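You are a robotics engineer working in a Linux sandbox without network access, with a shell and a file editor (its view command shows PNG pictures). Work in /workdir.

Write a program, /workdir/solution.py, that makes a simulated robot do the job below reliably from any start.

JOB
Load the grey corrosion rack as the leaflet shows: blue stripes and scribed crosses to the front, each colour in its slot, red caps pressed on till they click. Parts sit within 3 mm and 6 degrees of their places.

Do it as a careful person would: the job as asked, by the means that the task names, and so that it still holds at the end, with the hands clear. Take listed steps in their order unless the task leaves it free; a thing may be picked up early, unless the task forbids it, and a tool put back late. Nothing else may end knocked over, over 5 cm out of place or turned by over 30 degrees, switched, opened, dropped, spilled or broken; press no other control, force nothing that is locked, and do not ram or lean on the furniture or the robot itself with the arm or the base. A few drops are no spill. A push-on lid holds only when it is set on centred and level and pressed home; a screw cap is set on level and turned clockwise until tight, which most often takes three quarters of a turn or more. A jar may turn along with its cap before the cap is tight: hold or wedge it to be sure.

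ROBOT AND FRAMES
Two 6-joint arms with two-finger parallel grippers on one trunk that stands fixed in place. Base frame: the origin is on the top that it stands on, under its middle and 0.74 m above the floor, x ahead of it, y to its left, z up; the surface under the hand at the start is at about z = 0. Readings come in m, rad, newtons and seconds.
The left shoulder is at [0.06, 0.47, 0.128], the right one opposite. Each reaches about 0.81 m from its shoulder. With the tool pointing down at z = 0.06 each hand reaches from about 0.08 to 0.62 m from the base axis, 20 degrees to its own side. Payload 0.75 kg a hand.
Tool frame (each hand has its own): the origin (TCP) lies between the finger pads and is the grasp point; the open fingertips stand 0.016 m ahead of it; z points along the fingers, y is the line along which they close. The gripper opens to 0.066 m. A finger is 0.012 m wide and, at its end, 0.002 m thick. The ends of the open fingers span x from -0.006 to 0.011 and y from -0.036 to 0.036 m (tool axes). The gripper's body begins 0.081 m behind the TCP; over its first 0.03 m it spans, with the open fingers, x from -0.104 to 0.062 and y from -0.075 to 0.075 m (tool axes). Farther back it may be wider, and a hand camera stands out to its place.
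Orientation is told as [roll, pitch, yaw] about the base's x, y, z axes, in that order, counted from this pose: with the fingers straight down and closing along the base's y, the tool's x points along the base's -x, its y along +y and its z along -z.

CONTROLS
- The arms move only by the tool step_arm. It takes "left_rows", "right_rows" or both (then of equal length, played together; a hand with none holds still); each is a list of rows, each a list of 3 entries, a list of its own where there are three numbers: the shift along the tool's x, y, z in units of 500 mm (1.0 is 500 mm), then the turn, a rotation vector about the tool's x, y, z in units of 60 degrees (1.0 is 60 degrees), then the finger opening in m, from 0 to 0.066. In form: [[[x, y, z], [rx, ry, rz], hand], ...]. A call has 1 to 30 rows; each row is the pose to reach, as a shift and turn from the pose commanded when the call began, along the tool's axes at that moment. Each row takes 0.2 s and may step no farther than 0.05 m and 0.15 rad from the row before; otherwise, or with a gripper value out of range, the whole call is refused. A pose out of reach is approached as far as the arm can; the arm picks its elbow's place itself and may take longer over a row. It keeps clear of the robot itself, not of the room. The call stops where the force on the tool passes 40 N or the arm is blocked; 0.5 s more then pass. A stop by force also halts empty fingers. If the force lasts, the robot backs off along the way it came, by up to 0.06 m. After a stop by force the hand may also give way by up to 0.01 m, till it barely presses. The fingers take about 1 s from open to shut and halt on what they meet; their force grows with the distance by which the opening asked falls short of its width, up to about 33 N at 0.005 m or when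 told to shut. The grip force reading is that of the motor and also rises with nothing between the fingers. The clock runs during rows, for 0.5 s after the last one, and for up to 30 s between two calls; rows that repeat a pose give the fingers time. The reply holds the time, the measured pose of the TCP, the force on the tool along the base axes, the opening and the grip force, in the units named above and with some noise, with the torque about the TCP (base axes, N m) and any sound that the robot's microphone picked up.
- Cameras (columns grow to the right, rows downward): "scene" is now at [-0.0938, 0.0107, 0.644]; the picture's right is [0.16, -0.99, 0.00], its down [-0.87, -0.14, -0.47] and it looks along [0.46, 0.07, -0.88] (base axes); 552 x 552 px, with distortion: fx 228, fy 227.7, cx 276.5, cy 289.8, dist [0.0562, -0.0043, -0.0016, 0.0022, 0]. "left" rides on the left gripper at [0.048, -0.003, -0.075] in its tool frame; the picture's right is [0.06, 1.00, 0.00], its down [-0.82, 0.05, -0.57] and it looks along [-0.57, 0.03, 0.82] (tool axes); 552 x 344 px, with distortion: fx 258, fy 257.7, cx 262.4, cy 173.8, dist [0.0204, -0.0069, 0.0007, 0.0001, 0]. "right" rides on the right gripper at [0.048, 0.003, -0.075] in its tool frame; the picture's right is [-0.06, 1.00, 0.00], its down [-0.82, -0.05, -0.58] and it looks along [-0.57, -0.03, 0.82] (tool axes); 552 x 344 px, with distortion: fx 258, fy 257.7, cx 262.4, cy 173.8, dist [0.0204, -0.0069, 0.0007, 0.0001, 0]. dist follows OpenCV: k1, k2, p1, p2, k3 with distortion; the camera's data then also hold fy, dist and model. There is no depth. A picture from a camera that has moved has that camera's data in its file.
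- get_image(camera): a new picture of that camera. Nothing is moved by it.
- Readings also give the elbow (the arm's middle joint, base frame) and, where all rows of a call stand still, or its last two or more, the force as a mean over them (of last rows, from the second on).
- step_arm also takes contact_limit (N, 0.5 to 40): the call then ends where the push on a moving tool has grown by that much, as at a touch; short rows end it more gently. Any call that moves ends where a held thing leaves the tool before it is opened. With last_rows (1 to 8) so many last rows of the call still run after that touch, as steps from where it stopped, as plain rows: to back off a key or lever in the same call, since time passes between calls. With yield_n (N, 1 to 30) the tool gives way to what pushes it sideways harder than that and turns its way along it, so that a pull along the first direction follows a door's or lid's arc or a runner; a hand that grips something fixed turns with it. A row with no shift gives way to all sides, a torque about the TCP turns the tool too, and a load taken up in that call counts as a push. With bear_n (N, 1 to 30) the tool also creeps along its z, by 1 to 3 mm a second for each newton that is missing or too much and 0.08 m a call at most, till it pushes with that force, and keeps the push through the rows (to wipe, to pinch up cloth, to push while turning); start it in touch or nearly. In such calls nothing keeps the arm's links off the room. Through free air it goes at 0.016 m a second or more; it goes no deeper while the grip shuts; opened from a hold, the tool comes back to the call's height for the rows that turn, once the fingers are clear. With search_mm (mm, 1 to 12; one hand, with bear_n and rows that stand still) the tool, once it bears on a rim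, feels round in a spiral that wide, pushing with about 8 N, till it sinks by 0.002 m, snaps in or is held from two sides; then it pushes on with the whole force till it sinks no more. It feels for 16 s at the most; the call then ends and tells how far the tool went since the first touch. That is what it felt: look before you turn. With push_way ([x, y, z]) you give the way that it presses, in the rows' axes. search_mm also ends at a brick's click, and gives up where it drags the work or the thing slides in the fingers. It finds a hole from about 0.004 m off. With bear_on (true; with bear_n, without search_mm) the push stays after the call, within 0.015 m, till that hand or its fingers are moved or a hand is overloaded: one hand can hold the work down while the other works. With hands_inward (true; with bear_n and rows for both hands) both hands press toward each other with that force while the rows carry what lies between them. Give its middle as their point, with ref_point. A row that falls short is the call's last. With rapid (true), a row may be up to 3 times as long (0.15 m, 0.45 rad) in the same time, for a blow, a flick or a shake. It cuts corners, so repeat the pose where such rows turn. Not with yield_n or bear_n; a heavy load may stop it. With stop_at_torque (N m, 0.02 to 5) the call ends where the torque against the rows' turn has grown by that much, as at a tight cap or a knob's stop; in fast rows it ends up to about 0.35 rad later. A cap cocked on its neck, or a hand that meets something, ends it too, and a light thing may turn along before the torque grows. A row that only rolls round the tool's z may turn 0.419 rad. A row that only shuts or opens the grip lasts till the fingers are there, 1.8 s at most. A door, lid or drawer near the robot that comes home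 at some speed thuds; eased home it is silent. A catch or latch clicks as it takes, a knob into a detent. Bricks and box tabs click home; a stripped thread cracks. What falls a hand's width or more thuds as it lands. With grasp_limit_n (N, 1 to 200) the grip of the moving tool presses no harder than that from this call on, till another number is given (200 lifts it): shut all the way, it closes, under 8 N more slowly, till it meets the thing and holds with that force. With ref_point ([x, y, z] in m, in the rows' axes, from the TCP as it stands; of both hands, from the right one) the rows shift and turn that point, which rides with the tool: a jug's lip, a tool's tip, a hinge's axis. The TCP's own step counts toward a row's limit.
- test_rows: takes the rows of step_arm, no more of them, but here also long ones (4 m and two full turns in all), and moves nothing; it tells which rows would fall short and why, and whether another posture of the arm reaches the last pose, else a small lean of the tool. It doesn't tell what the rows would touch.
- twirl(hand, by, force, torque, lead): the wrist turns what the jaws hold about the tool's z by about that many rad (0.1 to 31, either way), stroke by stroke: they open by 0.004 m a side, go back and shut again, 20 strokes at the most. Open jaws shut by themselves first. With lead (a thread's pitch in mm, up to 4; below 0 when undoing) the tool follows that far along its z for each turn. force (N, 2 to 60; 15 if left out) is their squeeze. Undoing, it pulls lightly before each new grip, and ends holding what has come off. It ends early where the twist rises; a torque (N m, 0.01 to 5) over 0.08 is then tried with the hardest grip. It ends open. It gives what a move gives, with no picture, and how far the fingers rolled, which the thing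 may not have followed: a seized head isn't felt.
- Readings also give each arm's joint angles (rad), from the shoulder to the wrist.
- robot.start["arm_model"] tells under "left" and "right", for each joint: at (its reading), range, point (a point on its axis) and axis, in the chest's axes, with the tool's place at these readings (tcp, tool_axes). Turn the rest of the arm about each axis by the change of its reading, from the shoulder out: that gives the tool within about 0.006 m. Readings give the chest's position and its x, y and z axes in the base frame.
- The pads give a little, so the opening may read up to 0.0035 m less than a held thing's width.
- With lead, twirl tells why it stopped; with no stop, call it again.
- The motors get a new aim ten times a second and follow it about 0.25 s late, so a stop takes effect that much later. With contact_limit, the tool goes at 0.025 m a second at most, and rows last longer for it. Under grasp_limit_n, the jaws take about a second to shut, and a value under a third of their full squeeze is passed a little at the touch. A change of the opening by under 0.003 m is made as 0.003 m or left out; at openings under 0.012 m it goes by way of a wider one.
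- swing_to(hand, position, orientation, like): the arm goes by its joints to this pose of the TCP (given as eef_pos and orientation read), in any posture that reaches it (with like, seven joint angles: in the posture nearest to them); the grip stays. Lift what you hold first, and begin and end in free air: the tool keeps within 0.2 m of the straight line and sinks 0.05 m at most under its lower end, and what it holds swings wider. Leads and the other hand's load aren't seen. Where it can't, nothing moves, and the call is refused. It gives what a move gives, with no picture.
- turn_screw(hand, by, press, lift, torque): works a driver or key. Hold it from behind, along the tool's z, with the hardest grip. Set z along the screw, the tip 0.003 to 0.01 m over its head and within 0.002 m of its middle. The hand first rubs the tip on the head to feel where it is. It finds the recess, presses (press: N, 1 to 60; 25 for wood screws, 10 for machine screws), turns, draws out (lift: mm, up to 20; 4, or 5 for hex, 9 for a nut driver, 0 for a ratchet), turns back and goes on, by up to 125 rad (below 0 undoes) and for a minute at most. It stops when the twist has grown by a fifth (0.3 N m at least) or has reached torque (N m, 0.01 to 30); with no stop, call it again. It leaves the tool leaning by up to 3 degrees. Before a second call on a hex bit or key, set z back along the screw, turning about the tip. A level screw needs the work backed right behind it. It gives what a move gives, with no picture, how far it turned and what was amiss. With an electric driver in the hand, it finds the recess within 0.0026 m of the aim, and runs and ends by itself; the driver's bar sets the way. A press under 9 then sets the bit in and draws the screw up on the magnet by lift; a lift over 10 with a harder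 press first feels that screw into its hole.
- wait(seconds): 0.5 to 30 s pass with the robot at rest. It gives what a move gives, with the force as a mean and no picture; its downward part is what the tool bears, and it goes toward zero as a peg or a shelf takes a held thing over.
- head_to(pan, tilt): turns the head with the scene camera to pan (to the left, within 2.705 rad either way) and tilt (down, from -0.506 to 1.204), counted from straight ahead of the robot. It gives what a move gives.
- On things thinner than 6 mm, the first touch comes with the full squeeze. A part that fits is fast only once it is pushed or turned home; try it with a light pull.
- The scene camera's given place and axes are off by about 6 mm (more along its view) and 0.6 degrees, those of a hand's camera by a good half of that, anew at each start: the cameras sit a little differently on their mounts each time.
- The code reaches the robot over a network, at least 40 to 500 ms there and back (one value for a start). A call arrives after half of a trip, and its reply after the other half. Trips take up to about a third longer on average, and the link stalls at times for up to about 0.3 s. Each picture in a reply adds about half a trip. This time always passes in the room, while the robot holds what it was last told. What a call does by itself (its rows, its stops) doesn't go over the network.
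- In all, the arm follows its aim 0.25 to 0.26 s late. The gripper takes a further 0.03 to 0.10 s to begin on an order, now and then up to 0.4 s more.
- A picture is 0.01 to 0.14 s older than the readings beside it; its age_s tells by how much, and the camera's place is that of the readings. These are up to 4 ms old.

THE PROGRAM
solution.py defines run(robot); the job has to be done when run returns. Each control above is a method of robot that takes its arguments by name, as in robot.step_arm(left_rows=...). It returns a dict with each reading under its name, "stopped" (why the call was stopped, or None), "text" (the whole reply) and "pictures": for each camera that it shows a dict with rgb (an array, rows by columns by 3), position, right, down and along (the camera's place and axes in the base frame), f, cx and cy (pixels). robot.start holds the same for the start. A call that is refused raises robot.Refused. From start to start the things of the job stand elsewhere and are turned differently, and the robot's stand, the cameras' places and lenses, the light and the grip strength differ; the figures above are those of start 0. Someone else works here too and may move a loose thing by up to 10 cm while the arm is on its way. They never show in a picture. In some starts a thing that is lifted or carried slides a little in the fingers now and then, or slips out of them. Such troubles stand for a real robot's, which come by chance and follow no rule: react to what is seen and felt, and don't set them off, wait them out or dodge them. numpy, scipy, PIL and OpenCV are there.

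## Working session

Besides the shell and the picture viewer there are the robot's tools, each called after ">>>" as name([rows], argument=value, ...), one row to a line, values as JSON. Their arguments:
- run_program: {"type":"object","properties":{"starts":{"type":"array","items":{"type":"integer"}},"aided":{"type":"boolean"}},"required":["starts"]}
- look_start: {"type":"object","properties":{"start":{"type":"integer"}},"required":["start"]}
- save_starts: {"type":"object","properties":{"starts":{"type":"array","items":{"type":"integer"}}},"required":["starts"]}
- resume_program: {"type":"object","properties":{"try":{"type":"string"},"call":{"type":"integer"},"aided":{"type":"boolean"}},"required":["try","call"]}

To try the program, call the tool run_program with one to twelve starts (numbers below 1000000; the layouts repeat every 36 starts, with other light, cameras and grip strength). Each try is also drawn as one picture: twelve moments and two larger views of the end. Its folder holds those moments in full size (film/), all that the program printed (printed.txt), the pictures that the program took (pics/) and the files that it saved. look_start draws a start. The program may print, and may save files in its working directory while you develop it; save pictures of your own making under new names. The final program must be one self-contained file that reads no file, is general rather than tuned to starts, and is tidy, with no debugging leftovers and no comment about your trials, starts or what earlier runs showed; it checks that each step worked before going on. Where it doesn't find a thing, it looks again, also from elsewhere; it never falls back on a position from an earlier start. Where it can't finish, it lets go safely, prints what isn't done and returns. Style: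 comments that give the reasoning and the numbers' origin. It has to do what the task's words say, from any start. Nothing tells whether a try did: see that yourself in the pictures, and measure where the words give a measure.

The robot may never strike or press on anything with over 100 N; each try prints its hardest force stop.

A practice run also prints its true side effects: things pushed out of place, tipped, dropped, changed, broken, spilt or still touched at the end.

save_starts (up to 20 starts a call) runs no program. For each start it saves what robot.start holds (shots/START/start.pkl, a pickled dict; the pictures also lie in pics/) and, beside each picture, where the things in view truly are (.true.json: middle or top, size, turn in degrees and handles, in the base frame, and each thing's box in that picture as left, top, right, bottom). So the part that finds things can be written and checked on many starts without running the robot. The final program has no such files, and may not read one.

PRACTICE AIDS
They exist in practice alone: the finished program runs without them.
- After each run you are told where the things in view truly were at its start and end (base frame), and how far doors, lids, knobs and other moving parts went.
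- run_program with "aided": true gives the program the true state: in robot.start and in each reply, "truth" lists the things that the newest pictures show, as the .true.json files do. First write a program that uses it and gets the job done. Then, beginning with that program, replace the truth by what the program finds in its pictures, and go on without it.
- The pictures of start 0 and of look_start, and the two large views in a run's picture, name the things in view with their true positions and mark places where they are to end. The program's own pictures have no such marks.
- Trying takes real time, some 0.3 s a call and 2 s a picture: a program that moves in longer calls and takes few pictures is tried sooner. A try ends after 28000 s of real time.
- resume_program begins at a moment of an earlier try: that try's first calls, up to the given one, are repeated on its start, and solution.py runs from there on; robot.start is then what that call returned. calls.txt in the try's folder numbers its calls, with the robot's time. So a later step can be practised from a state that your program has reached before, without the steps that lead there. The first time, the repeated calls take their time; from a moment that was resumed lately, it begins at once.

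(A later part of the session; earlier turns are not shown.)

```bash
cd /workdir && ls && wc -l src/*.py && cat src/p1_geometry.py src/p2_arm.py
```

```text
__pycache__
build.py
bundle.py
col.py
core.py
crop.py
dev.py
dv.py
dynplot.py
dynplot2.py
dynplot3.py
e1.py
ed.py
ex.py
fit10.py
fit2.py
fit3.py
fit4.py
fit5.py
fit6.py
fit7.py
fit8.py
fit9.py
fitrack.py
gb.py
grip.py
kin.py
mont.py
pics
q1.py
runs
shots
shw.py
solution.py
src
start0
t1.py
t2.py
tc.py
tp.py
v
vis.py
  168 src/p1_geometry.py
  148 src/p2_arm.py
  357 src/p3_things.py
  228 src/p4_vision.py
  138 src/p5_find.py
  239 src/p6_plan.py
  339 src/p7_bench.py
  288 src/p8_job.py
 1905 total
from collections import namedtuple
from itertools import product

import cv2
import numpy as np
from scipy.spatial.transform import Rotation

MM = 0.001
DEG = np.pi / 180
UP = np.array([0.0, 0.0, 1.0])


class Trouble(Exception):
    """A step did not come out as intended; whoever catches this decides what to try next."""


# ----------------------------------------------------------------------------------------------
# Poses (4 x 4 matrices)
# ----------------------------------------------------------------------------------------------

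def rot_x(a):
    c, s = np.cos(a), np.sin(a)
    return np.array([[1, 0, 0], [0, c, -s], [0, s, c]])


def rot_y(a):
    c, s = np.cos(a), np.sin(a)
    return np.array([[c, 0, s], [0, 1, 0], [-s, 0, c]])


def rot_z(a):
    c, s = np.cos(a), np.sin(a)
    return np.array([[c, -s, 0], [s, c, 0], [0, 0, 1]])


def rot_of(vector):
    return cv2.Rodrigues(np.array(vector, float))[0]


def vector_of(R):
    return Rotation.from_matrix(R).as_rotvec()


def pose(R=np.eye(3), p=(0, 0, 0)):
    T = np.eye(4)
    T[:3, :3], T[:3, 3] = R, p
    return T


def at(x=0.0, y=0.0, z=0.0, yaw=0.0):
    return pose(rot_z(yaw), (x, y, z))


def inv(T):
    return pose(T[:3, :3].T, -T[:3, :3].T @ T[:3, 3])


def apply(T, points):
    return np.asarray(points) @ T[:3, :3].T + T[:3, 3]


def shifted(T, step):
    """T moved by a step that is given in the base frame."""
    return pose(T[:3, :3], T[:3, 3] + step)


def nudged(T, x):
    """T moved by x = (shift, rotation vector), both in T's own axes."""
    return T @ pose(rot_of(x[3:6]), x[:3])


def difference(A, B):
    """The x for which nudged(A, x) is B."""
    E = inv(A) @ B
    return np.r_[E[:3, 3], vector_of(E[:3, :3])]


def yaw_of(T):
    return np.arctan2(-T[0, 1], T[1, 1])


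def heading(v):
    return np.arctan2(v[1], v[0])


def unit(v):
    return np.asarray(v) / (np.linalg.norm(v) + 1e-12)


def angle(u, v):
    return np.arccos(np.clip(unit(u) @ unit(v), -1, 1))


# ----------------------------------------------------------------------------------------------
# The arms' kinematics. Lengths and ranges are those of robot.start["arm_model"]. Of the seven
# joint readings the third never moves; the signs below make both arms follow the same formulas.
# ----------------------------------------------------------------------------------------------

SIDE = {"left": 1, "right": -1}
JOINT_SIGN = {"left": np.array([-1, 1, 1, -1, 1, -1]), "right": np.ones(6)}
JOINT_LOW = np.array([-3.054, -1.815, 0.035, -3.054, -1.833, -3.054])
JOINT_HIGH = np.array([3.054, 1.222, 3.107, 3.054, 2.199, 3.054])
UPPER_ARM = np.array([0.06, 0.0, 0.3])
FOREARM, WRIST_TO_TCP = 0.3, 0.1998
FINGERS_DOWN = np.diag([-1.0, 1.0, -1.0])


def shoulder(hand):
    return np.array([0.06, 0.47 * SIDE[hand], 0.128])


def chain(hand, q):
    """The TCP's pose, and a point and the axis of each joint."""
    base = shoulder(hand)
    R1 = rot_z(q[0])
    R2 = R1 @ rot_y(q[1])
    R3 = R2 @ rot_y(q[2])
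    R5 = R3 @ rot_z(q[3]) @ rot_y(q[4])
    elbow = base + R2 @ UPPER_ARM
    wrist = elbow + R3[:, 2] * FOREARM
    tcp = pose(R5 @ rot_z(q[5]), wrist + R5[:, 2] * WRIST_TO_TCP)
    return (tcp, np.array([base, base, elbow, wrist, wrist, wrist]),
            np.array([UP, R2[:, 1], R3[:, 1], R3[:, 2], R5[:, 1], R5[:, 2]]))


def forward(hand, q):
    return chain(hand, q)[0]


def jacobian(hand, q):
    tcp, points, axes = chain(hand, q)
    return np.vstack([np.cross(axes, tcp[:3, 3] - points).T, axes.T])


def postures(hand, T):
    """The two elbow-up joint sets (wrist bent either way) that reach T, limits not checked."""
    wrist = T[:3, 3] - T[:3, 2] * WRIST_TO_TCP - shoulder(hand)
    out, upper = np.hypot(wrist[0], wrist[1]), np.linalg.norm(UPPER_ARM)
    cosine = (wrist @ wrist - upper ** 2 - FOREARM ** 2) / (2 * upper * FOREARM)
    if abs(cosine) > 1:
        return []
    bend, crank = np.arccos(cosine), np.arctan2(UPPER_ARM[0], UPPER_ARM[2])
    q1 = np.arctan2(wrist[1], wrist[0])
    q2 = (np.arctan2(out, wrist[2]) - crank
          - np.arctan2(FOREARM * np.sin(bend), upper + FOREARM * cosine))
    M = (rot_z(q1) @ rot_y(q2 + bend + crank)).T @ T[:3, :3]
    return [np.array([q1, q2, bend + crank, np.arctan2(s * M[1, 2], s * M[0, 2]),
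                      s * np.arccos(np.clip(M[2, 2], -1, 1)),
                      np.arctan2(s * M[2, 1], -s * M[2, 0])]) for s in (1, -1)]


def tool_pose(p, yaw=0.0, tilt=0.0, spin=0.0):
    """Fingers down, then tilted to point towards the direction yaw, then spun about themselves."""
    return pose(rot_z(yaw) @ rot_y(-tilt) @ FINGERS_DOWN @ rot_z(spin), p)


def gravity_torque(hand, q, load=0.0):
    """Torque on each joint from a load (kg) and the links (masses published for this arm type)."""
    tcp, points, axes = chain(hand, q)
    base, elbow, wrist = points[0], points[2], points[3]
    links = [(0.79, base + 0.68 * (elbow - base)), (0.32, elbow + 0.35 * (wrist - elbow)),
             (0.41, elbow + 0.84 * (wrist - elbow)), (0.115, wrist + 0.047 * tcp[:3, 2]),
             (0.85, wrist + 0.125 * tcp[:3, 2] - 0.017 * tcp[:3, 0]), (load, tcp[:3, 3])]
    torque = np.zeros(6)
    for n, (mass, centre) in enumerate(links, 2):
        lever = centre - points[:n]
        torque[:n] += 9.81 * mass * (lever[:, 0] * axes[:n, 1] - lever[:, 1] * axes[:n, 0])
    return torque
from p1_geometry import *


# ----------------------------------------------------------------------------------------------
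# Moving one arm precisely in spite of its soft joints
# ----------------------------------------------------------------------------------------------

# Each joint behaves like a spring with dry friction: it rests below its aim in proportion to the
# gravity torque, and trails it by a fixed band in the direction in which it last turned. The
# figures (rad per N m, rad) come from comparing aims with joint readings.
SAG = np.array([0, 2.25, 1.7, 0, 4, 0]) * 1e-3
BAND = np.array([2, 4, 6.5, 3, 3.5, 3]) * 1e-3
BAND_PER_TORQUE = np.array([0, 1.1, 0, 0, 0, 0]) * 1e-3
STIFFNESS = np.array([43, 265, 227, 10.45, 37.1, 10.4])       # N m per rad
WIDE_OPEN = 0.066


class Arm:
    def __init__(self, robot, hand):
        self.robot, self.hand = robot, hand
        # Calibration: joint offsets, joint flex per N m, camera mount error, shift of the base.
        self.errors = np.zeros(21)
        self.held, self.load, self.release, self.clicked = None, 0.0, WIDE_OPEN, False
        self.read(robot.start)
        self.aim, self.opening = self.q.copy(), WIDE_OPEN

    def read(self, reply):
        """Take in the readings. The TCP's pose has more digits than the joints, so use both."""
        get = lambda name: np.array(reply[f"{self.hand}_{name}"], float)
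        q = get("joint angles")[[0, 1, 3, 4, 5, 6]] * JOINT_SIGN[self.hand]
        R = Rotation.from_euler("xyz", get("orientation")).as_matrix() @ FINGERS_DOWN
        T = forward(self.hand, q)
        weight = 1 / np.repeat([1e-4, 4e-4], 3)
        miss = np.r_[get("eef_pos") - T[:3, 3], vector_of(R @ T[:3, :3].T)] * weight
        J = jacobian(self.hand, q) * weight[:, None]
        self.q = q + np.linalg.solve(J.T @ J + np.eye(6) / 5e-4 ** 2, J.T @ miss)
        self.T, self.gap, self.reply = self.true_pose(self.q), float(get("opening")), reply
        self.clicked |= any(word in str(reply.get("heard")) for word in ("snap", "click"))

    def true_pose(self, q, errors=None):
        """Where the TCP truly is at these joint readings."""
        e = self.errors if errors is None else errors
        flex = e[6:12] * gravity_torque(self.hand, q, self.load)
        return shifted(forward(self.hand, q + e[:6] + flex), e[18:21])

    def solutions(self, T, margin=0.08):
        """Joint readings at which the TCP truly is at T."""
        e = self.errors
        found = [q - e[:6] for q in postures(self.hand, shifted(T, -e[18:21]))]
        return [q - e[6:12] * gravity_torque(self.hand, q, self.load) for q in found
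                if np.all(q > JOINT_LOW + margin) and np.all(q < JOINT_HIGH - margin)]

    def solve(self, T, near):
        found = [q for q in self.solutions(T, 0.02) if np.abs(q - near).max() < 1.0]
        if not found:
            raise Trouble(f"the {self.hand} arm cannot reach that far")
        return min(found, key=lambda q: np.abs(q - near).sum())

    def lag(self, q):
        """Where the joints rest relative to their aim, and the friction band round that."""
        torque = gravity_torque(self.hand, q)
        extra = (gravity_torque(self.hand, q, self.load) - torque) / STIFFNESS
        return SAG * torque + extra, BAND + BAND_PER_TORQUE * np.abs(torque)

    def take(self, reply, aim):
        self.read(reply)
        self.aim = aim
        if reply["stopped"]:
            self.aim = self.q - self.lag(self.q)[0]
            raise Trouble(f"the {self.hand} arm was stopped: {reply['stopped']}")

    def send(self, aims, opening=None, **options):
        """Take the motors through the given aims, one a row."""
        self.opening = self.opening if opening is None else opening
        for k in range(0, len(aims), 30):
            start, part = forward(self.hand, self.aim), aims[k:k + 30]
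            steps = [difference(start, forward(self.hand, q)) for q in part]
            rows = [[list(x[:3] / 0.5), list(x[3:] / (60 * DEG)), float(self.opening)] for x in steps]
            self.take(self.robot.step_arm(**{self.hand + "_rows": rows}, **options), part[-1])

    def follow(self, path, rest=True, **options):
        """Lead each joint along the path by its friction band. To rest, the aims then go back to
        the middle of the bands, where the joints do not creep on."""
        before, lead, aims = self.q, np.zeros(6), []
        for q in path:
            sag, band = self.lag(q)
            lead, before = np.clip(lead + (q - before) / 0.0015, -1, 1), q
            aims.append(q - sag + band * lead)
        self.send(aims + [aims[-1], aims[-1], path[-1] - sag] * rest, **options)

    def line(self, T, step=0.012, point=(0, 0, 0), **options):
        """Straight to T, in steps of at most `step` a row that shorten towards the end.
        Shoulder and elbow jump rather than turn by less than 3 or 4 mrad; so they then stay as
        they are, and the wrist brings `point` (tool axes) over its place instead."""
        x = difference(self.T, T)
        rows = int(max(np.linalg.norm(x[:3]) / step, np.linalg.norm(x[3:]) / 0.08) * 1.4) + 1
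        path = [self.q]
        for s in np.arange(1, rows + 1) / rows:
            path.append(self.solve(nudged(self.T, x * (1 - (1 - s) ** 1.4)), path[-1]))
        path = np.array(path[1:])
        still = np.abs(path - self.q).max(0) < (0, 0.003, 0.004, 0, 0, 0)
        if still.any():
            J = jacobian(self.hand, self.q)
            J[:3] += np.cross(J[3:].T, self.T[:3, :3] @ point).T
            J /= np.array([0.3 * MM, 0.3 * MM, 2 * MM, 0.01, 0.01, 0.01])[:, None]
            left_out = (path - self.q)[:, still]
            path[:, ~still] += np.linalg.lstsq(J[:, ~still], J[:, still] @ left_out.T, rcond=0.01)[0].T
            path[:, still] -= left_out
        self.follow(path, **options)

    def settle(self, T, points, tolerance, step=0.012):
        """Go to T, and again till these points (tool axes) are over their places."""
        for _ in range(5):
            self.line(T, step, np.mean(points, 0))
            miss = apply(self.T, points) - apply(T, points)
            if np.hypot(*miss.T[:2]).max() < tolerance and abs(miss[:, 2].mean()) < tolerance + 1.2 * MM:
                break

    def glide(self, corners):
        """Through free air, straight in joint space from each of the postures to the next."""
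        path = [self.q]
        for a, b in zip([self.q] + corners, corners):
            poses = [forward(self.hand, q) for q in np.linspace(a, b, 6)]
            steps = np.array([difference(*pair) for pair in zip(poses, poses[1:])]).reshape(-1, 2, 3)
            # A row may go 0.05 m and 0.15 rad; the lead over friction takes up some of that.
            rows = int(5 * (np.linalg.norm(steps, axis=2) / (0.038, 0.125)).max()) + 1
            shares = (np.arange(rows + 1) + 0.5) / rows if rows > 2 else np.arange(1, rows + 1) / rows
            path += [a + (b - a) * share for share in shares.clip(0, 1)]
        self.follow(path[1:], rest=False)
        if np.linalg.norm(self.T[:3, 3] - self.true_pose(path[-1])[:3, 3]) > 0.008:
            self.anchor(self.solve(self.true_pose(path[-1]), self.q))

    def anchor(self, q):
        """Rows count from the pose last commanded, which is unknown at the start and after a stop.
        A swing to a posture close by makes it known."""
        aim = q - self.lag(q)[0]
        T = forward(self.hand, aim)
        self.take(self.robot.swing_to(
            hand=self.hand, position=list(T[:3, 3]),
            orientation=list(Rotation.from_matrix(T[:3, :3] @ FINGERS_DOWN).as_euler("xyz")),
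            like=list(np.insert(aim * JOINT_SIGN[self.hand], 2, 0.0))), aim)

    def fingers(self, opening, **options):
        self.send([self.aim] * 2, opening, **options)

    def relax(self):
        """Aim at where the arm is, so that it neither presses nor springs when it lets go."""
        self.send([self.q - self.lag(self.q)[0]])
```

```bash
cd /workdir && cat src/p3_things.py src/p4_vision.py
```

```text
from p2_arm import *


# ----------------------------------------------------------------------------------------------
# Models of the things. All sizes were measured in close-up pictures and are written in mm.
# A thing's frame: z up from its foot, x to its rear, y to its left.
# ----------------------------------------------------------------------------------------------

class Shape:
    """Boxes and upright cones, with points sampled along the edges that show in a picture."""

    def __init__(self, step=3):
        self.step = step
        self.points, self.tangents = np.zeros((0, 3)), np.zeros((0, 3))
        self.boxes, self.cones = [], []

    def _add(self, points, tangents):
        self.points = np.vstack([self.points, points * MM])
        self.tangents = np.vstack([self.tangents, tangents])
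        return self

    def line(self, a, b):
        a, b = np.array(a, float), np.array(b, float)
        n = max(1, round(np.linalg.norm(b - a) / self.step))
        return self._add(a + (np.arange(n)[:, None] + 0.5) / n * (b - a), [unit(b - a)] * n)

    def rectangle(self, x0, x1, y0, y1, z):
        corners = [(x0, y0, z), (x1, y0, z), (x1, y1, z), (x0, y1, z)]
        for k in range(4):
            self.line(corners[k - 1], corners[k])
        return self

    def ring(self, x, y, z, r):
        a = np.linspace(0, 2 * np.pi, int(np.clip(2.5 * r, 10, 48)), endpoint=False)
        c, s = np.cos(a), np.sin(a)
        return self._add(np.c_[x + r * c, y + r * s, z + 0 * a], np.c_[-s, c, 0 * a])

    def box(self, x0, x1, y0, y1, z0, z1, edges=True):
        self.boxes.append(np.array([[x0, y0, z0], [x1, y1, z1]]) * MM)
        if edges:
            self.rectangle(x0, x1, y0, y1, z0).rectangle(x0, x1, y0, y1, z1)
            for x in (x0, x1):
                for y in (y0, y1):
                    self.line((x, y, z0), (x, y, z1))
        return self

    def cone(self, x, y, z0, r0, z1, r1=None):
        self.cones.append(np.array([x, y, z0, r0, z1, r0 if r1 is None else r1]) * MM)
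        return self

    def socket(self, x, y, z0, z1, outer, inner):
        self.cone(x, y, z0, outer, z1).ring(x, y, z0, outer)
        return self.ring(x, y, z1, outer).ring(x, y, z1, inner)

    def finish(self):
        """Work out the corner points of each solid, and a ball round them all."""
        a = np.linspace(0, 2 * np.pi, 16, endpoint=False)
        self.hulls = [np.array(np.meshgrid(*box.T)).reshape(3, -1).T for box in self.boxes]
        for x, y, z0, r0, z1, r1 in self.cones:
            self.hulls.append(np.vstack([np.c_[x + r * np.cos(a), y + r * np.sin(a), z + 0 * a]
                                         for r, z in ((r0, z0), (r1, z1))]))
        self.corners = np.vstack(self.hulls)
        self.middle = (self.corners.min(0) + self.corners.max(0)) / 2
        self.radius = np.linalg.norm(self.corners - self.middle, axis=1).max()
        return self

    def surface(self, step):
        """Points spread over the faces, at most `step` apart."""
        spread = lambda a, b: np.linspace(a, b, int(np.ceil(abs(b - a) / step)) + 1)
        found = []
        for low, high in self.boxes:
            grid = np.array(list(product(*map(spread, low, high))))
            found.append(grid[((grid == low) | (grid == high)).any(1)])
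        for x, y, z0, r0, z1, r1 in self.cones:
            for z in spread(z0, z1):
                r = np.interp(z, (z0, z1), (r0, r1))
                a = spread(0, 2 * np.pi * r)[1:] / r
                found.append(np.c_[x + r * np.cos(a), y + r * np.sin(a), z + 0 * a])
        return np.vstack(found)

    def edges(self, eye):
        """The fixed edges and the cones' outlines as seen from eye."""
        points, tangents = [self.points], [self.tangents]
        for x, y, z0, r0, z1, r1 in self.cones:
            way = eye[:2] - (x, y)
            cosine = (r0 + (r1 - r0) * (eye[2] - z0) / (z1 - z0)) / (np.hypot(*way) + 1e-9)
            n = round((z1 - z0) / (3 * MM))
            if abs(cosine) < 1 and n > 0:
                for a in np.arctan2(way[1], way[0]) + np.arccos(cosine) * np.array([1, -1]):
                    low = np.array([x + r0 * np.cos(a), y + r0 * np.sin(a), z0])
                    high = np.array([x + r1 * np.cos(a), y + r1 * np.sin(a), z1])
                    points.append(low + (np.arange(n)[:, None] + 0.5) / n * (high - low))
                    tangents.append([unit(high - low)] * n)
        return np.vstack(points), np.vstack(tangents)

    def hides(self, points, eye, skin=0.3 * MM):
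        """Which points lie behind a solid. The skin lets a solid's own edges show."""
        ray = eye - points
        ray[np.abs(ray) < 1e-9] = 1e-9
        hidden = np.zeros(len(points), bool)
        for low, high in self.boxes:
            a, b = (low + skin - points) / ray, (high - skin - points) / ray
            hidden |= np.minimum(a, b).max(1).clip(0) < np.maximum(a, b).min(1).clip(None, 1)
        for x, y, z0, r0, z1, r1 in self.cones:
            a, b = (z0 + skin - points[:, 2]) / ray[:, 2], (z1 - skin - points[:, 2]) / ray[:, 2]
            t0, t1 = np.minimum(a, b).clip(0), np.maximum(a, b).clip(None, 1)
            slope, off = (r1 - r0) / (z1 - z0), points[:, :2] - (x, y)
            r, dr = r0 - skin + slope * (points[:, 2] - z0), slope * ray[:, 2]
            A, B = (ray[:, :2] ** 2).sum(1) - dr * dr, (off * ray[:, :2]).sum(1) - r * dr
            t = np.array([t0, t1, np.clip(-B / (A + 1e-15), t0, t1)])
            hidden |= (t0 < t1) & (((A * t + 2 * B) * t).min(0) + (off ** 2).sum(1) < r * r)
        return hidden

    def distance(self, points):
        """Distance of each point from the nearest solid, below 0 inside."""
        beyond = [np.maximum(low - points, points - high) for low, high in self.boxes]
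        for x, y, z0, r0, z1, r1 in self.cones:
            z, slope = points[:, 2], (r1 - r0) / (z1 - z0)
            out = np.hypot(points[:, 0] - x, points[:, 1] - y) - r0 - slope * (z.clip(z0, z1) - z0)
            beyond.append(np.stack([out / np.hypot(1, slope), z0 - z, z - z1], 1))
        beyond = np.array(beyond)
        return (np.sqrt((beyond.clip(0) ** 2).sum(2)) + beyond.max(2).clip(None, 0)).min(0)


RACK_TOP, TRAY_TOP = 23, 10
ROD_SEATS = [(70.2, 35), (70.2, -35)]
TUBE_SEATS = [(70.2, 112), (70.2, -112)]
REAR_BAR_X, FRONT_BAR_X, PEG_Y = -5.8, -71.8, 127
SLOT_Y = [90, 30, -30, -90]                                    # from the left, on bars and stand
TRAY_TUBES = [(82, 48), (82, -48)]
TRAY_RODS = [(-80, -25), (-80, -74.5)]
STAND_ROWS = [32, -32]


def rack_shape():
    shape = Shape(5).box(-104.8, 104.8, -155, 155, 0, RACK_TOP - 1, edges=False)
    shape.rectangle(-104.8, 104.8, -155, 155, RACK_TOP - 0.8)       # middle of the 2 mm chamfer
    for x in (REAR_BAR_X, FRONT_BAR_X):
        for y in (PEG_Y, -PEG_Y):
            shape.cone(x, y, RACK_TOP, 4, 48.8).cone(x, y, 48.8, 4, 51.8, 2.7)
            shape.ring(x, y, RACK_TOP + 0.3, 4).ring(x, y, 51.8, 2.7)
    for x, y in ROD_SEATS:
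        shape.socket(x, y, RACK_TOP + 0.3, 48.7, 11.35, 6.4)
    for x, y in TUBE_SEATS:
        shape.socket(x, y, RACK_TOP + 0.3, 50.8, 17.2, 12.4)
    return shape


def tray_shape():
    shape = Shape(5).box(-114, 114, -99, 99, 0, TRAY_TOP, edges=False)
    shape.rectangle(-114, 114, -99, 99, TRAY_TOP)
    for x, y in TRAY_TUBES:
        shape.socket(x, y, TRAY_TOP, 24.6, 18, 14)
    for x, y in TRAY_RODS:
        shape.socket(x, y, TRAY_TOP, 27.4, 11.5, 8.2)
    for y in (48, -48):
        shape.socket(0, y, TRAY_TOP, 35, 10, 5.2)
    return shape


def stand_shape():
    shape = Shape(6).box(-50, 50, -124, 124, 0, 8)
    for x in STAND_ROWS:
        shape.box(x - 15.5, x + 15.5, -124, 124, 8, 30)
    return shape


def bar_shape():
    shape = Shape(4).box(-14.6, 15.4, -138, 138, 0, 22, edges=False)
    shape.rectangle(-14.6, 15.4, -138, 138, 22).ring(0, PEG_Y, 22, 4.5).ring(0, -PEG_Y, 22, 4.5)
    for y in SLOT_Y:
        shape.rectangle(-0.6, 5.0, y - 26, y + 26, 22)
    return shape


def panel_shape():
    return Shape().box(-1, 1, -25, 25, 0, 75)


def rod_shape():
    shape = Shape().cone(0, 0, 0, 5, 1.2, 6).cone(0, 0, 1.2, 6, 81).cone(0, 0, 81, 4, 94)
    return shape.ring(0, 0, 0.6, 5.6).ring(0, 0, 80.5, 6).ring(0, 0, 81, 4).ring(0, 0, 93.6, 3.7)


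def cap_shape():
    shape = Shape().cone(0, 0, 0, 7.4, 16.5).cone(0, 0, 16.5, 7.4, 20, 4.8)
    return shape.ring(0, 0, 0, 7.4).ring(0, 0, 0, 4.6).ring(0, 0, 16.5, 7.4).ring(0, 0, 20, 4.8)


def tube_shape():
    shape = Shape().cone(0, 0, 0, 11, 1.2, 12).cone(0, 0, 1.2, 12, 100)
    return shape.ring(0, 0, 0.6, 11.6).ring(0, 0, 100, 12).ring(0, 0, 100, 9.6)


def funnel_shape():
    shape = Shape().cone(0, 0, 0, 4, 30).cone(0, 0, 30, 4, 62, 27).cone(0, 0, 62, 27, 72)
    return shape.ring(0, 0, 0, 4).ring(0, 0, 62, 27).ring(0, 0, 72, 27).ring(0, 0, 72, 25)


def leaflet_shape():
    return Shape(10).box(0, 8, -208, 208, 0, 315, edges=False).line((0, -208, 0), (0, 208, 0)) \
        .line((0, -208, 0), (0, -208, 315)).line((0, 208, 0), (0, 208, 315)) \
        .line((0, -208, 315), (0, 208, 315))


STANDING = np.eye(4)


def lying(tilt, height):
    """Resting pose of a thing that has fallen over towards +x; its foot is at that height."""
    return pose(rot_y(tilt * DEG), (0, 0, height * MM))


class Kind:
    def __init__(self, name, shape, colour, rests=(STANDING,), turned=False, swivel=180):
        self.name, self.shape, self.colour = name, shape.finish(), colour
        self.rests = rests          # the poses in which it can rest on a flat top
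        self.skin = shape.surface(max(shape.radius / 14, 7 * MM))
        self.turned = turned        # the same all round its z axis
        self.swivel = swivel        # how far it may be turned from facing the robot, degrees


RACK = Kind("rack", rack_shape(), "grey", swivel=45)
TRAY = Kind("tray", tray_shape(), "cream", swivel=80)
STAND = Kind("stand", stand_shape(), "wood or panel", swivel=80)
LEAFLET = Kind("leaflet", leaflet_shape(), "white", [lying(30, 7)], swivel=45)
BAR = Kind("bar", bar_shape(), "white")
ROD = Kind("rod", rod_shape(), None, [STANDING, lying(90, 6)], turned=True)
CAP = Kind("cap", cap_shape(), "red", [STANDING, lying(90, 7.4)], turned=True)
TUBE = Kind("tube", tube_shape(), None, [STANDING, lying(90, 12)], turned=True)
FUNNEL = Kind("funnel", funnel_shape(), "orange", [STANDING, lying(69.6, 3.75)], turned=True)
PANEL = Kind("panel", panel_shape(), "panel", [lying(90, 1), lying(-90, 1)])


class Thing:
    """A thing rests on the table, or moves with its carrier: another thing, or an arm."""

    def __init__(self, kind, T, carrier=None, colour=None):
        self.kind, self.shape, self.colour = kind, kind.shape, colour or kind.colour
        self.carrier, self.local = carrier, T
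        self.seat = None
        self.doubt = 0.0            # how far its place may be off
        self.clicked = False

    @property
    def T(self):
        return self.local if self.carrier is None else self.carrier.T @ self.local

    @T.setter
    def T(self, T):
        self.local = T if self.carrier is None else inv(self.carrier.T) @ T

    @property
    def middle(self):
        return apply(self.T, self.shape.middle)

    def put(self, T, carrier=None, seat=None):
        self.carrier, self.seat = carrier, seat
        self.T = T

    def __str__(self):
        return f"{self.colour} panel" if self.kind is PANEL else self.kind.name


# A pose of a thing relative to its carrier, how deep it is stuck in there, and a cost for using it.
Place = namedtuple("Place", "local depth cost", defaults=[0.0])


class Seat:
    """Where a thing of some kind belongs. It is let go at one of the entries and ends at `home`."""

    def __init__(self, kind, carrier, local, depth, colour=None, entries=None):
        self.kind, self.carrier, self.colour = kind, carrier, colour or kind.colour
        self.home = Place(local, depth * MM)
        self.entries = entries or [self.home]

    def pose(self, local=None):
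        base = STANDING if self.carrier is None else self.carrier.T
        return base @ (self.home.local if local is None else local)


def socket(kind, carrier, xy, floor, rim):
    return Seat(kind, carrier, at(xy[0] * MM, xy[1] * MM, floor * MM), rim - floor)


def cap_seat(rod):
    """The cap slides 12 mm down the rod's tip freely; the last millimetre is the click."""
    return Seat(CAP, rod, at(z=81 * MM), 13, entries=[Place(at(z=82 * MM), 12 * MM)])


def funnel_seat(tube):
    """The cone is as wide as the tube's bore 37.8 mm above the end of the spout."""
    return Seat(FUNNEL, tube, at(z=62.2 * MM), 37.8)


def slot(bar, y, colour):
    """A slot leans back by 15 degrees and is 18 mm deep. A panel that leans less goes in only
    part of the way and slides home when it is let go; this gives the hand more room."""
    def leaning(lean, depth):
        return pose(rot_y(lean * DEG), (2.2 * MM, y * MM, 22 * MM)) @ at(z=-depth * MM)
    entries = [Place(leaning(lean, depth), depth * MM, cost)
               for lean, depth, cost in ((13, 15, 0), (7, 10, 0.7), (0, 6.5, 1.5))]
    return Seat(PANEL, bar, leaning(15, 18), 18, colour, entries)


# The robot's own parts, measured by looking at one hand with the other's camera.
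# Cross-sections of a finger in the tool frame: z, x from, x to, inner and outer face (from the pad).
FINGER = np.array([(16, -1.5, 8.5, 0, 2), (0, -7, 13, 0, 8.5), (-20, -16, 16.5, 2.5, 20),
                   (-42, -26, 27, 4, 25), (-55, -25, 24, 4, 25), (-72, -18, 18, 4, 25)])
PAD_MIDDLE_X, FINGERTIP_Z = 3.5 * MM, 16 * MM


def finger_shape(side):
    shape, levels = Shape(), [16, 13, 9, 4, -2, -8, -14, -21, -28, -35, -56, -72]
    for high, low in zip(levels, levels[1:]):
        x0, x1, y0, y1 = (np.interp((high + low) / 2, FINGER[::-1, 0], c) for c in FINGER[::-1, 1:].T)
        shape.box(x0, x1, *sorted((side * y0, side * y1)), low, high, edges=False)
    return shape


def hand_shape():
    shape = Shape().cone(0, 0, -235, 40, -130)                  # wrist
    for box in ((-18, 18, -75, 75, -95, -72),                   # rail
                (-35, 20, -30, 30, -130, -95),                  # motor
                (-104, -35, -22, 22, -137, -97),                # unused camera on its bracket
                (20, 62, -22, 22, -92, -72)):                   # the hand's camera
        shape.box(*box, edges=False)
    return shape


def mount_shape():
    """The arms' bases and the head's pole."""
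    shape = Shape().cone(40, 0, 0, 60, 100).box(-150, 50, -30, 30, 100, 350, edges=False)
    for y in (470, -470):
        shape.cone(60, y, 0, 110, 25).cone(60, y, 25, 75, 165)
    return shape


FINGERS = {side: Kind("finger", finger_shape(side), "black") for side in (1, -1)}
HAND = Kind("hand", hand_shape(), "black")
FOREARM_LINK = Kind("forearm", Shape().cone(0, 0, -30, 35, 300), "black")
UPPER_LINK = Kind("upper arm", Shape().cone(30, 0, 0, 55, 300), "black")
MOUNTS = Kind("mounts", mount_shape(), "black")


def arm_parts(arm, q, gap):
    """The kind and pose of each part of the arm, from the fingers back."""
    T = arm.true_pose(q)
    points, turn = chain(arm.hand, q)[1], rot_z(q[0])
    return [(FINGERS[side], T @ at(y=side * gap / 2)) for side in FINGERS] + [
        (HAND, T), (FOREARM_LINK, pose(turn @ rot_y(q[1] + q[2]), points[2])),
        (UPPER_LINK, pose(turn @ rot_y(q[1]), points[0]))]


def body(arm, q=None):
    """The arm as a list of things, to stand in the other arm's way or view."""
    return [Thing(kind, T) for kind, T in arm_parts(arm, arm.q if q is None else q, arm.gap)]
from p3_things import *


# ----------------------------------------------------------------------------------------------
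# Pictures: colours, and fitting the models' edges to them
# ----------------------------------------------------------------------------------------------

PANEL_COLOURS = ("red", "yellow", "green", "black")


def ramp(x, low, high):
    return np.clip((x - low) / (high - low), 0, 1)


class View:
    def __init__(self, picture):
        self.height, self.width = picture["rgb"].shape[:2]
        self.focal = np.array([picture["f"], picture.get("fy", picture["f"])])
        self.centre = np.array([picture["cx"], picture["cy"]])
        self.distortion = np.array(picture.get("dist", np.zeros(5)), float)
        U, _, V = np.linalg.svd(np.c_[picture["right"], picture["down"], picture["along"]])
        self.T = pose(U @ V, picture["position"])
        self.rgb = cv2.GaussianBlur(picture["rgb"].astype(np.float32), (0, 0), 0.7)
        self.dx = cv2.Sobel(self.rgb, -1, 1, 0, scale=1 / 8)
        self.dy = cv2.Sobel(self.rgb, -1, 0, 1, scale=1 / 8)
        self.free = np.ones((self.height, self.width), bool)
        self.colours = {}
        self.limbs = []             # parts of the other arm, which may hide things
        self.mount = None           # a hand camera's nominal place in the tool frame

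    @property
    def eye(self):
        return self.T[:3, 3]

    def pixels(self, points):
        """Pixels of points given in the camera's frame."""
        x, y = np.clip(points[:, :2] / points[:, 2:].clip(1e-3), -2, 2).T
        k1, k2, p1, p2, k3 = self.distortion
        r = x * x + y * y
        gain = 1 + r * (k1 + r * (k2 + r * k3))
        return np.stack([x * gain + 2 * p1 * x * y + p2 * (r + 2 * x * x),
                         y * gain + 2 * p2 * x * y + p1 * (r + 2 * y * y)], 1) * self.focal + self.centre

    def project(self, points):
        return self.pixels(apply(inv(self.T), np.reshape(points, (-1, 3))))

    def rays(self, uv):
        K = np.array([[self.focal[0], 0, self.centre[0]], [0, self.focal[1], self.centre[1]], UP])
        xy = cv2.undistortPoints(np.array(uv, float).reshape(-1, 1, 2), K, self.distortion)[:, 0]
        return np.c_[xy, np.ones(len(xy))] @ self.T[:3, :3].T

    def on_level(self, uv, z):
        """Where the pixels' rays meet the level z."""
        rays = self.rays(uv)
        return self.eye + rays * (z - self.eye[2]) / rays[:, 2:].clip(None, -1e-3)

    def lookup(self, image, uv):
        u, v = np.round(uv[..., 0]).astype(int), np.round(uv[..., 1]).astype(int)
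        return image[v.clip(0, self.height - 1), u.clip(0, self.width - 1)]

    def sees(self, uv, border=2):
        inside = (uv >= border) & (uv < (self.width - 1 - border, self.height - 1 - border))
        return inside.all(-1) & self.lookup(self.free, uv)

    def paint(self, hulls, grow=0):
        """Mask of the convex bodies with these corner points."""
        mask = np.zeros((self.height, self.width), np.uint8)
        for corners in hulls:
            points = apply(inv(self.T), corners)
            if points[:, 2].max() > 0.01:
                outline = cv2.convexHull(np.round(self.pixels(points) * 8).astype(np.int32))
                cv2.fillConvexPoly(mask, outline, 1, shift=3)
        if grow:
            mask = cv2.dilate(mask, cv2.getStructuringElement(cv2.MORPH_ELLIPSE, (2 * grow + 1,) * 2))
        return mask > 0

    def covered_by(self, things, grow=0):
        return self.paint([apply(t.T, hull) for t in things for hull in t.shape.hulls], grow)

    def mask_fingers(self, tcp, gap, grow):
        hulls = []
        for side in (1, -1):
            sections = [[(x, side * (gap / 2 + y), s[0]) for x in s[1:3] for y in s[3:5]]
                        for s in FINGER * MM]
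            hulls += [apply(tcp, a + b) for a, b in zip(sections, sections[1:])]
        self.free = ~self.paint(hulls, grow)

    def set_colours(self, table):
        """Colours are judged as ratios to the table's, which takes out cast and exposure.
        The bounds lie between the clusters that the things' pixels form in these ratios."""
        r, g, b = np.moveaxis(np.log((self.rgb + 4) / (table + 4)), -1, 0).astype(np.float32)
        u, v, light = r - g, g - b, np.log((self.rgb.sum(-1) + 12) / (table.sum() + 12))
        c = self.colours
        c["red"] = ramp(u, 0.25, 0.65) * ramp(0.45 * u - v, -0.1, 0.05)
        c["orange"] = ramp(u - 0.2 * v, 0.27, 0.4) * ramp(v - 0.45 * u, 0, 0.15) * ramp(u + v, 0.7, 1.1)
        c["yellow"] = ramp(v, 0.5, 0.9) * ramp(-u, -0.5, -0.38)
        c["green"] = ramp(-u, 0.15, 0.45) * ramp(v, 0, 0.15)
        c["blue"] = ramp(-v, 0.22, 0.4)
        c["black"] = ramp(-light, 0.8, 1.2) * ramp(-np.hypot(u, v), -0.35, -0.2)
        c["grey"] = ramp(-v, 0.025, 0.07) * ramp(-light, 0.08, 0.25) * ramp(light, -1.5, -1.2)
        c["cream"] = ramp(u + v, 0.06, 0.12) * ramp(-u - v, -0.4, -0.3) * ramp(light, -0.3, -0.1)
        c["white"] = ramp(light, -0.1, 0.4)
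        c["bright"] = ramp(light, 0.12, 0.28)
        c["panel"] = np.max([c[name] for name in PANEL_COLOURS], 0)
        c["wood or panel"] = np.maximum(c["panel"], ramp(u + v, 0.2, 0.4) * ramp(-light, 0.2, 0.5))

    def edges_of(self, thing, others):
        """The thing's edge points that show: in the base frame, as pixels, and their normals."""
        T = thing.T
        points, tangents = thing.shape.edges(apply(inv(T), self.eye))
        points, tangents = apply(T, points), tangents @ T[:3, :3].T
        uv = self.project(points)
        shown = self.sees(uv) & ((points - self.eye) @ self.T[:3, 2] > 0.02)
        way = thing.middle - self.eye
        reach = thing.shape.radius / np.linalg.norm(way)
        for other in {thing, *others, *self.limbs}:
            to_other = other.middle - self.eye
            if angle(way, to_other) < 1.5 * (reach + other.shape.radius / np.linalg.norm(to_other)):
                back = inv(other.T)
                shown[shown] = ~other.shape.hides(apply(back, points[shown]), apply(back, self.eye))
        along = self.project(points[shown] + tangents[shown] * 1e-4) - uv[shown]
        along /= np.linalg.norm(along, axis=1, keepdims=True) + 1e-12
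        return points[shown], uv[shown], along[:, ::-1] * (1, -1)

    def match(self, uv, normals, reach):
        """For each edge point: how far along its normal the picture's edge lies, and a weight."""
        offsets = np.arange(-reach - 1, reach + 1.01, 0.5)
        spots = uv[:, None] + offsets[:, None] * normals[:, None]
        slope = 0
        for k in (-1, 0, 1):
            grid = (spots + k * normals[:, None, ::-1] * (1, -1)).astype(np.float32)
            for image, n in ((self.dx, normals[:, None, :1]), (self.dy, normals[:, None, 1:])):
                slope = slope + cv2.remap(image, grid, None, cv2.INTER_LINEAR) * n / 3
        slope = np.sqrt((slope ** 2).mean(-1)) * self.sees(spots, 1)
        before, mid, after = slope[:, :-2], slope[:, 1:-1], slope[:, 2:]
        peak = (mid >= before) & (mid > after) & (before > 0) & (after > 0)
        best = (peak * mid / (mid + 6) * np.exp(-(offsets[1:-1] / reach) ** 2)).argmax(1)
        peak, a, b, c = (x[np.arange(len(best)), best] for x in (peak, before, mid, after))
        miss = offsets[best + 1] + 0.25 * (a - c) / np.minimum(a - 2 * b + c, -1e-6)
        # The grain gives slopes of up to about 1.5 grey levels a pixel.
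        return miss * peak, peak * (b > 1.5) * b * b / (b * b + 9)

    def evidence(self, colour, blur):
        """Four images for correlation: edge direction (doubled angle) and the colour's slope."""
        if (colour, blur) not in self.colours:
            power = (self.dx ** 2 + self.dy ** 2).mean(-1) + 1e-6
            weight = 1 / ((np.sqrt(power) + 3) * np.sqrt(power))
            layers = [(self.dx ** 2 - self.dy ** 2).mean(-1) * weight,
                      (2 * self.dx * self.dy).mean(-1) * weight]
            for order in ((1, 0), (0, 1)):
                layers.append(cv2.Sobel(self.colours[colour], cv2.CV_32F, *order, scale=3 / 8)
                              if colour else 0 * weight)
            image = np.dstack(layers).astype(np.float32) * self.free[..., None]
            self.colours[colour, blur] = cv2.GaussianBlur(image, (0, 0), blur) * np.float32(blur ** 0.5)
        return self.colours[colour, blur]

    def best_shift(self, group, others, reach):
        """The shift in the picture that lays the group's edges best on it, and a score."""
        found = [self.edges_of(thing, others) for thing in group]
        uv, normals = np.vstack([f[1] for f in found]), np.vstack([f[2] for f in found])
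        if len(uv) < 8:
            return 0.0, np.zeros(2)
        # On the outline, the thing's colour has to grow towards the inside.
        mask = self.covered_by(group).astype(np.float32)
        inward = self.lookup(mask, uv + 2 * normals) - self.lookup(mask, uv - 2 * normals)
        nx, ny = normals.T
        spots = np.round(uv).astype(int)
        low, size = spots.min(0), np.ptp(spots, axis=0) + 1
        kernel = np.zeros((size[1], size[0], 4), np.float32)
        np.add.at(kernel, tuple((spots - low).T[::-1]),
                  np.c_[nx * nx - ny * ny, 2 * nx * ny, inward * nx, inward * ny] / (len(uv) + 10))
        image = self.evidence(group[0].colour, int(1 + size.max() / 130))
        image = cv2.copyMakeBorder(image, *[reach] * 4, cv2.BORDER_CONSTANT)
        window = image[low[1]:low[1] + size[1] + 2 * reach, low[0]:low[0] + size[0] + 2 * reach]
        _, score, _, spot = cv2.minMaxLoc(cv2.matchTemplate(window, kernel, cv2.TM_CCORR))
        return score, np.array(spot, float) - reach


def search(view, group, others, reach, yaws=(0,)):
    """Slide and turn the group's first thing on its level to where it fits the picture best."""
    thing = group[0]
    start, middle = thing.T, thing.middle
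    pixels = int(np.clip(reach * view.focal[0] / np.linalg.norm(middle - view.eye), 3, 120))
    results = []
    for yaw in yaws:
        thing.T = at(*middle, yaw) @ at(*-middle) @ start
        score, shift = view.best_shift(group, others, pixels)
        step = view.on_level(view.project(middle) + shift, middle[2])[0] - middle
        results.append((score, shifted(thing.T, step)))
    score, thing.T = max(results, key=lambda result: result[0])
    return score


def fit(views, group, others, frame, spread, reaches=(4, 3, 2, 1.5, 1.5), expected=None):
    """Move the group's first thing till the edges lie on those in the pictures (Gauss-Newton,
    with outliers weighted down). It is expected at `expected`, give or take `spread` in the axes
    of `frame`. Returns the share of the edge points that were found, and the information matrix."""
    thing = group[0]
    expected = thing.T if expected is None else expected
    x = difference(frame, thing.T @ inv(expected) @ frame)
    prior = np.diag(1 / np.array(spread) ** 2)
    share, information = 0.0, prior * 0
    for reach in reaches:
        rows, misses, weights = [], [], []
        for view in views:
            for member in group:
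                points, uv, normals = view.edges_of(member, others)
                if len(points):
                    miss, weight = view.match(uv, normals, reach)
                    moves = [nudged(frame, step) @ inv(frame) for step in np.eye(6) * 1e-5]
                    rows.append(np.array([((view.project(apply(move, points)) - uv) * normals).sum(1)
                                          for move in moves]).T / 1e-5)
                    misses.append(miss)
                    weights.append(weight)
        if not rows:
            return 0.0, prior * 0
        J, miss, weight = np.vstack(rows), np.concatenate(misses), np.concatenate(weights)
        step = np.zeros(6)
        for k in range(5):
            scale = max(reach / (2 + k), 0.5)
            # Neighbouring points share their errors, so each counts for less than one.
            w = 0.3 * weight / (1 + ((miss - J @ step) / scale) ** 2) ** 2 / scale ** 2
            information = J.T @ (J * w[:, None])
            step = np.linalg.solve(information + prior, J.T @ (w * miss) - prior @ x)
        x += step
        thing.T = nudged(frame, x) @ inv(frame) @ expected
        share = ((weight > 0.25) & (np.abs(miss - J @ step) < 1)).sum() / (len(miss) + 5)
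    return share, information
```

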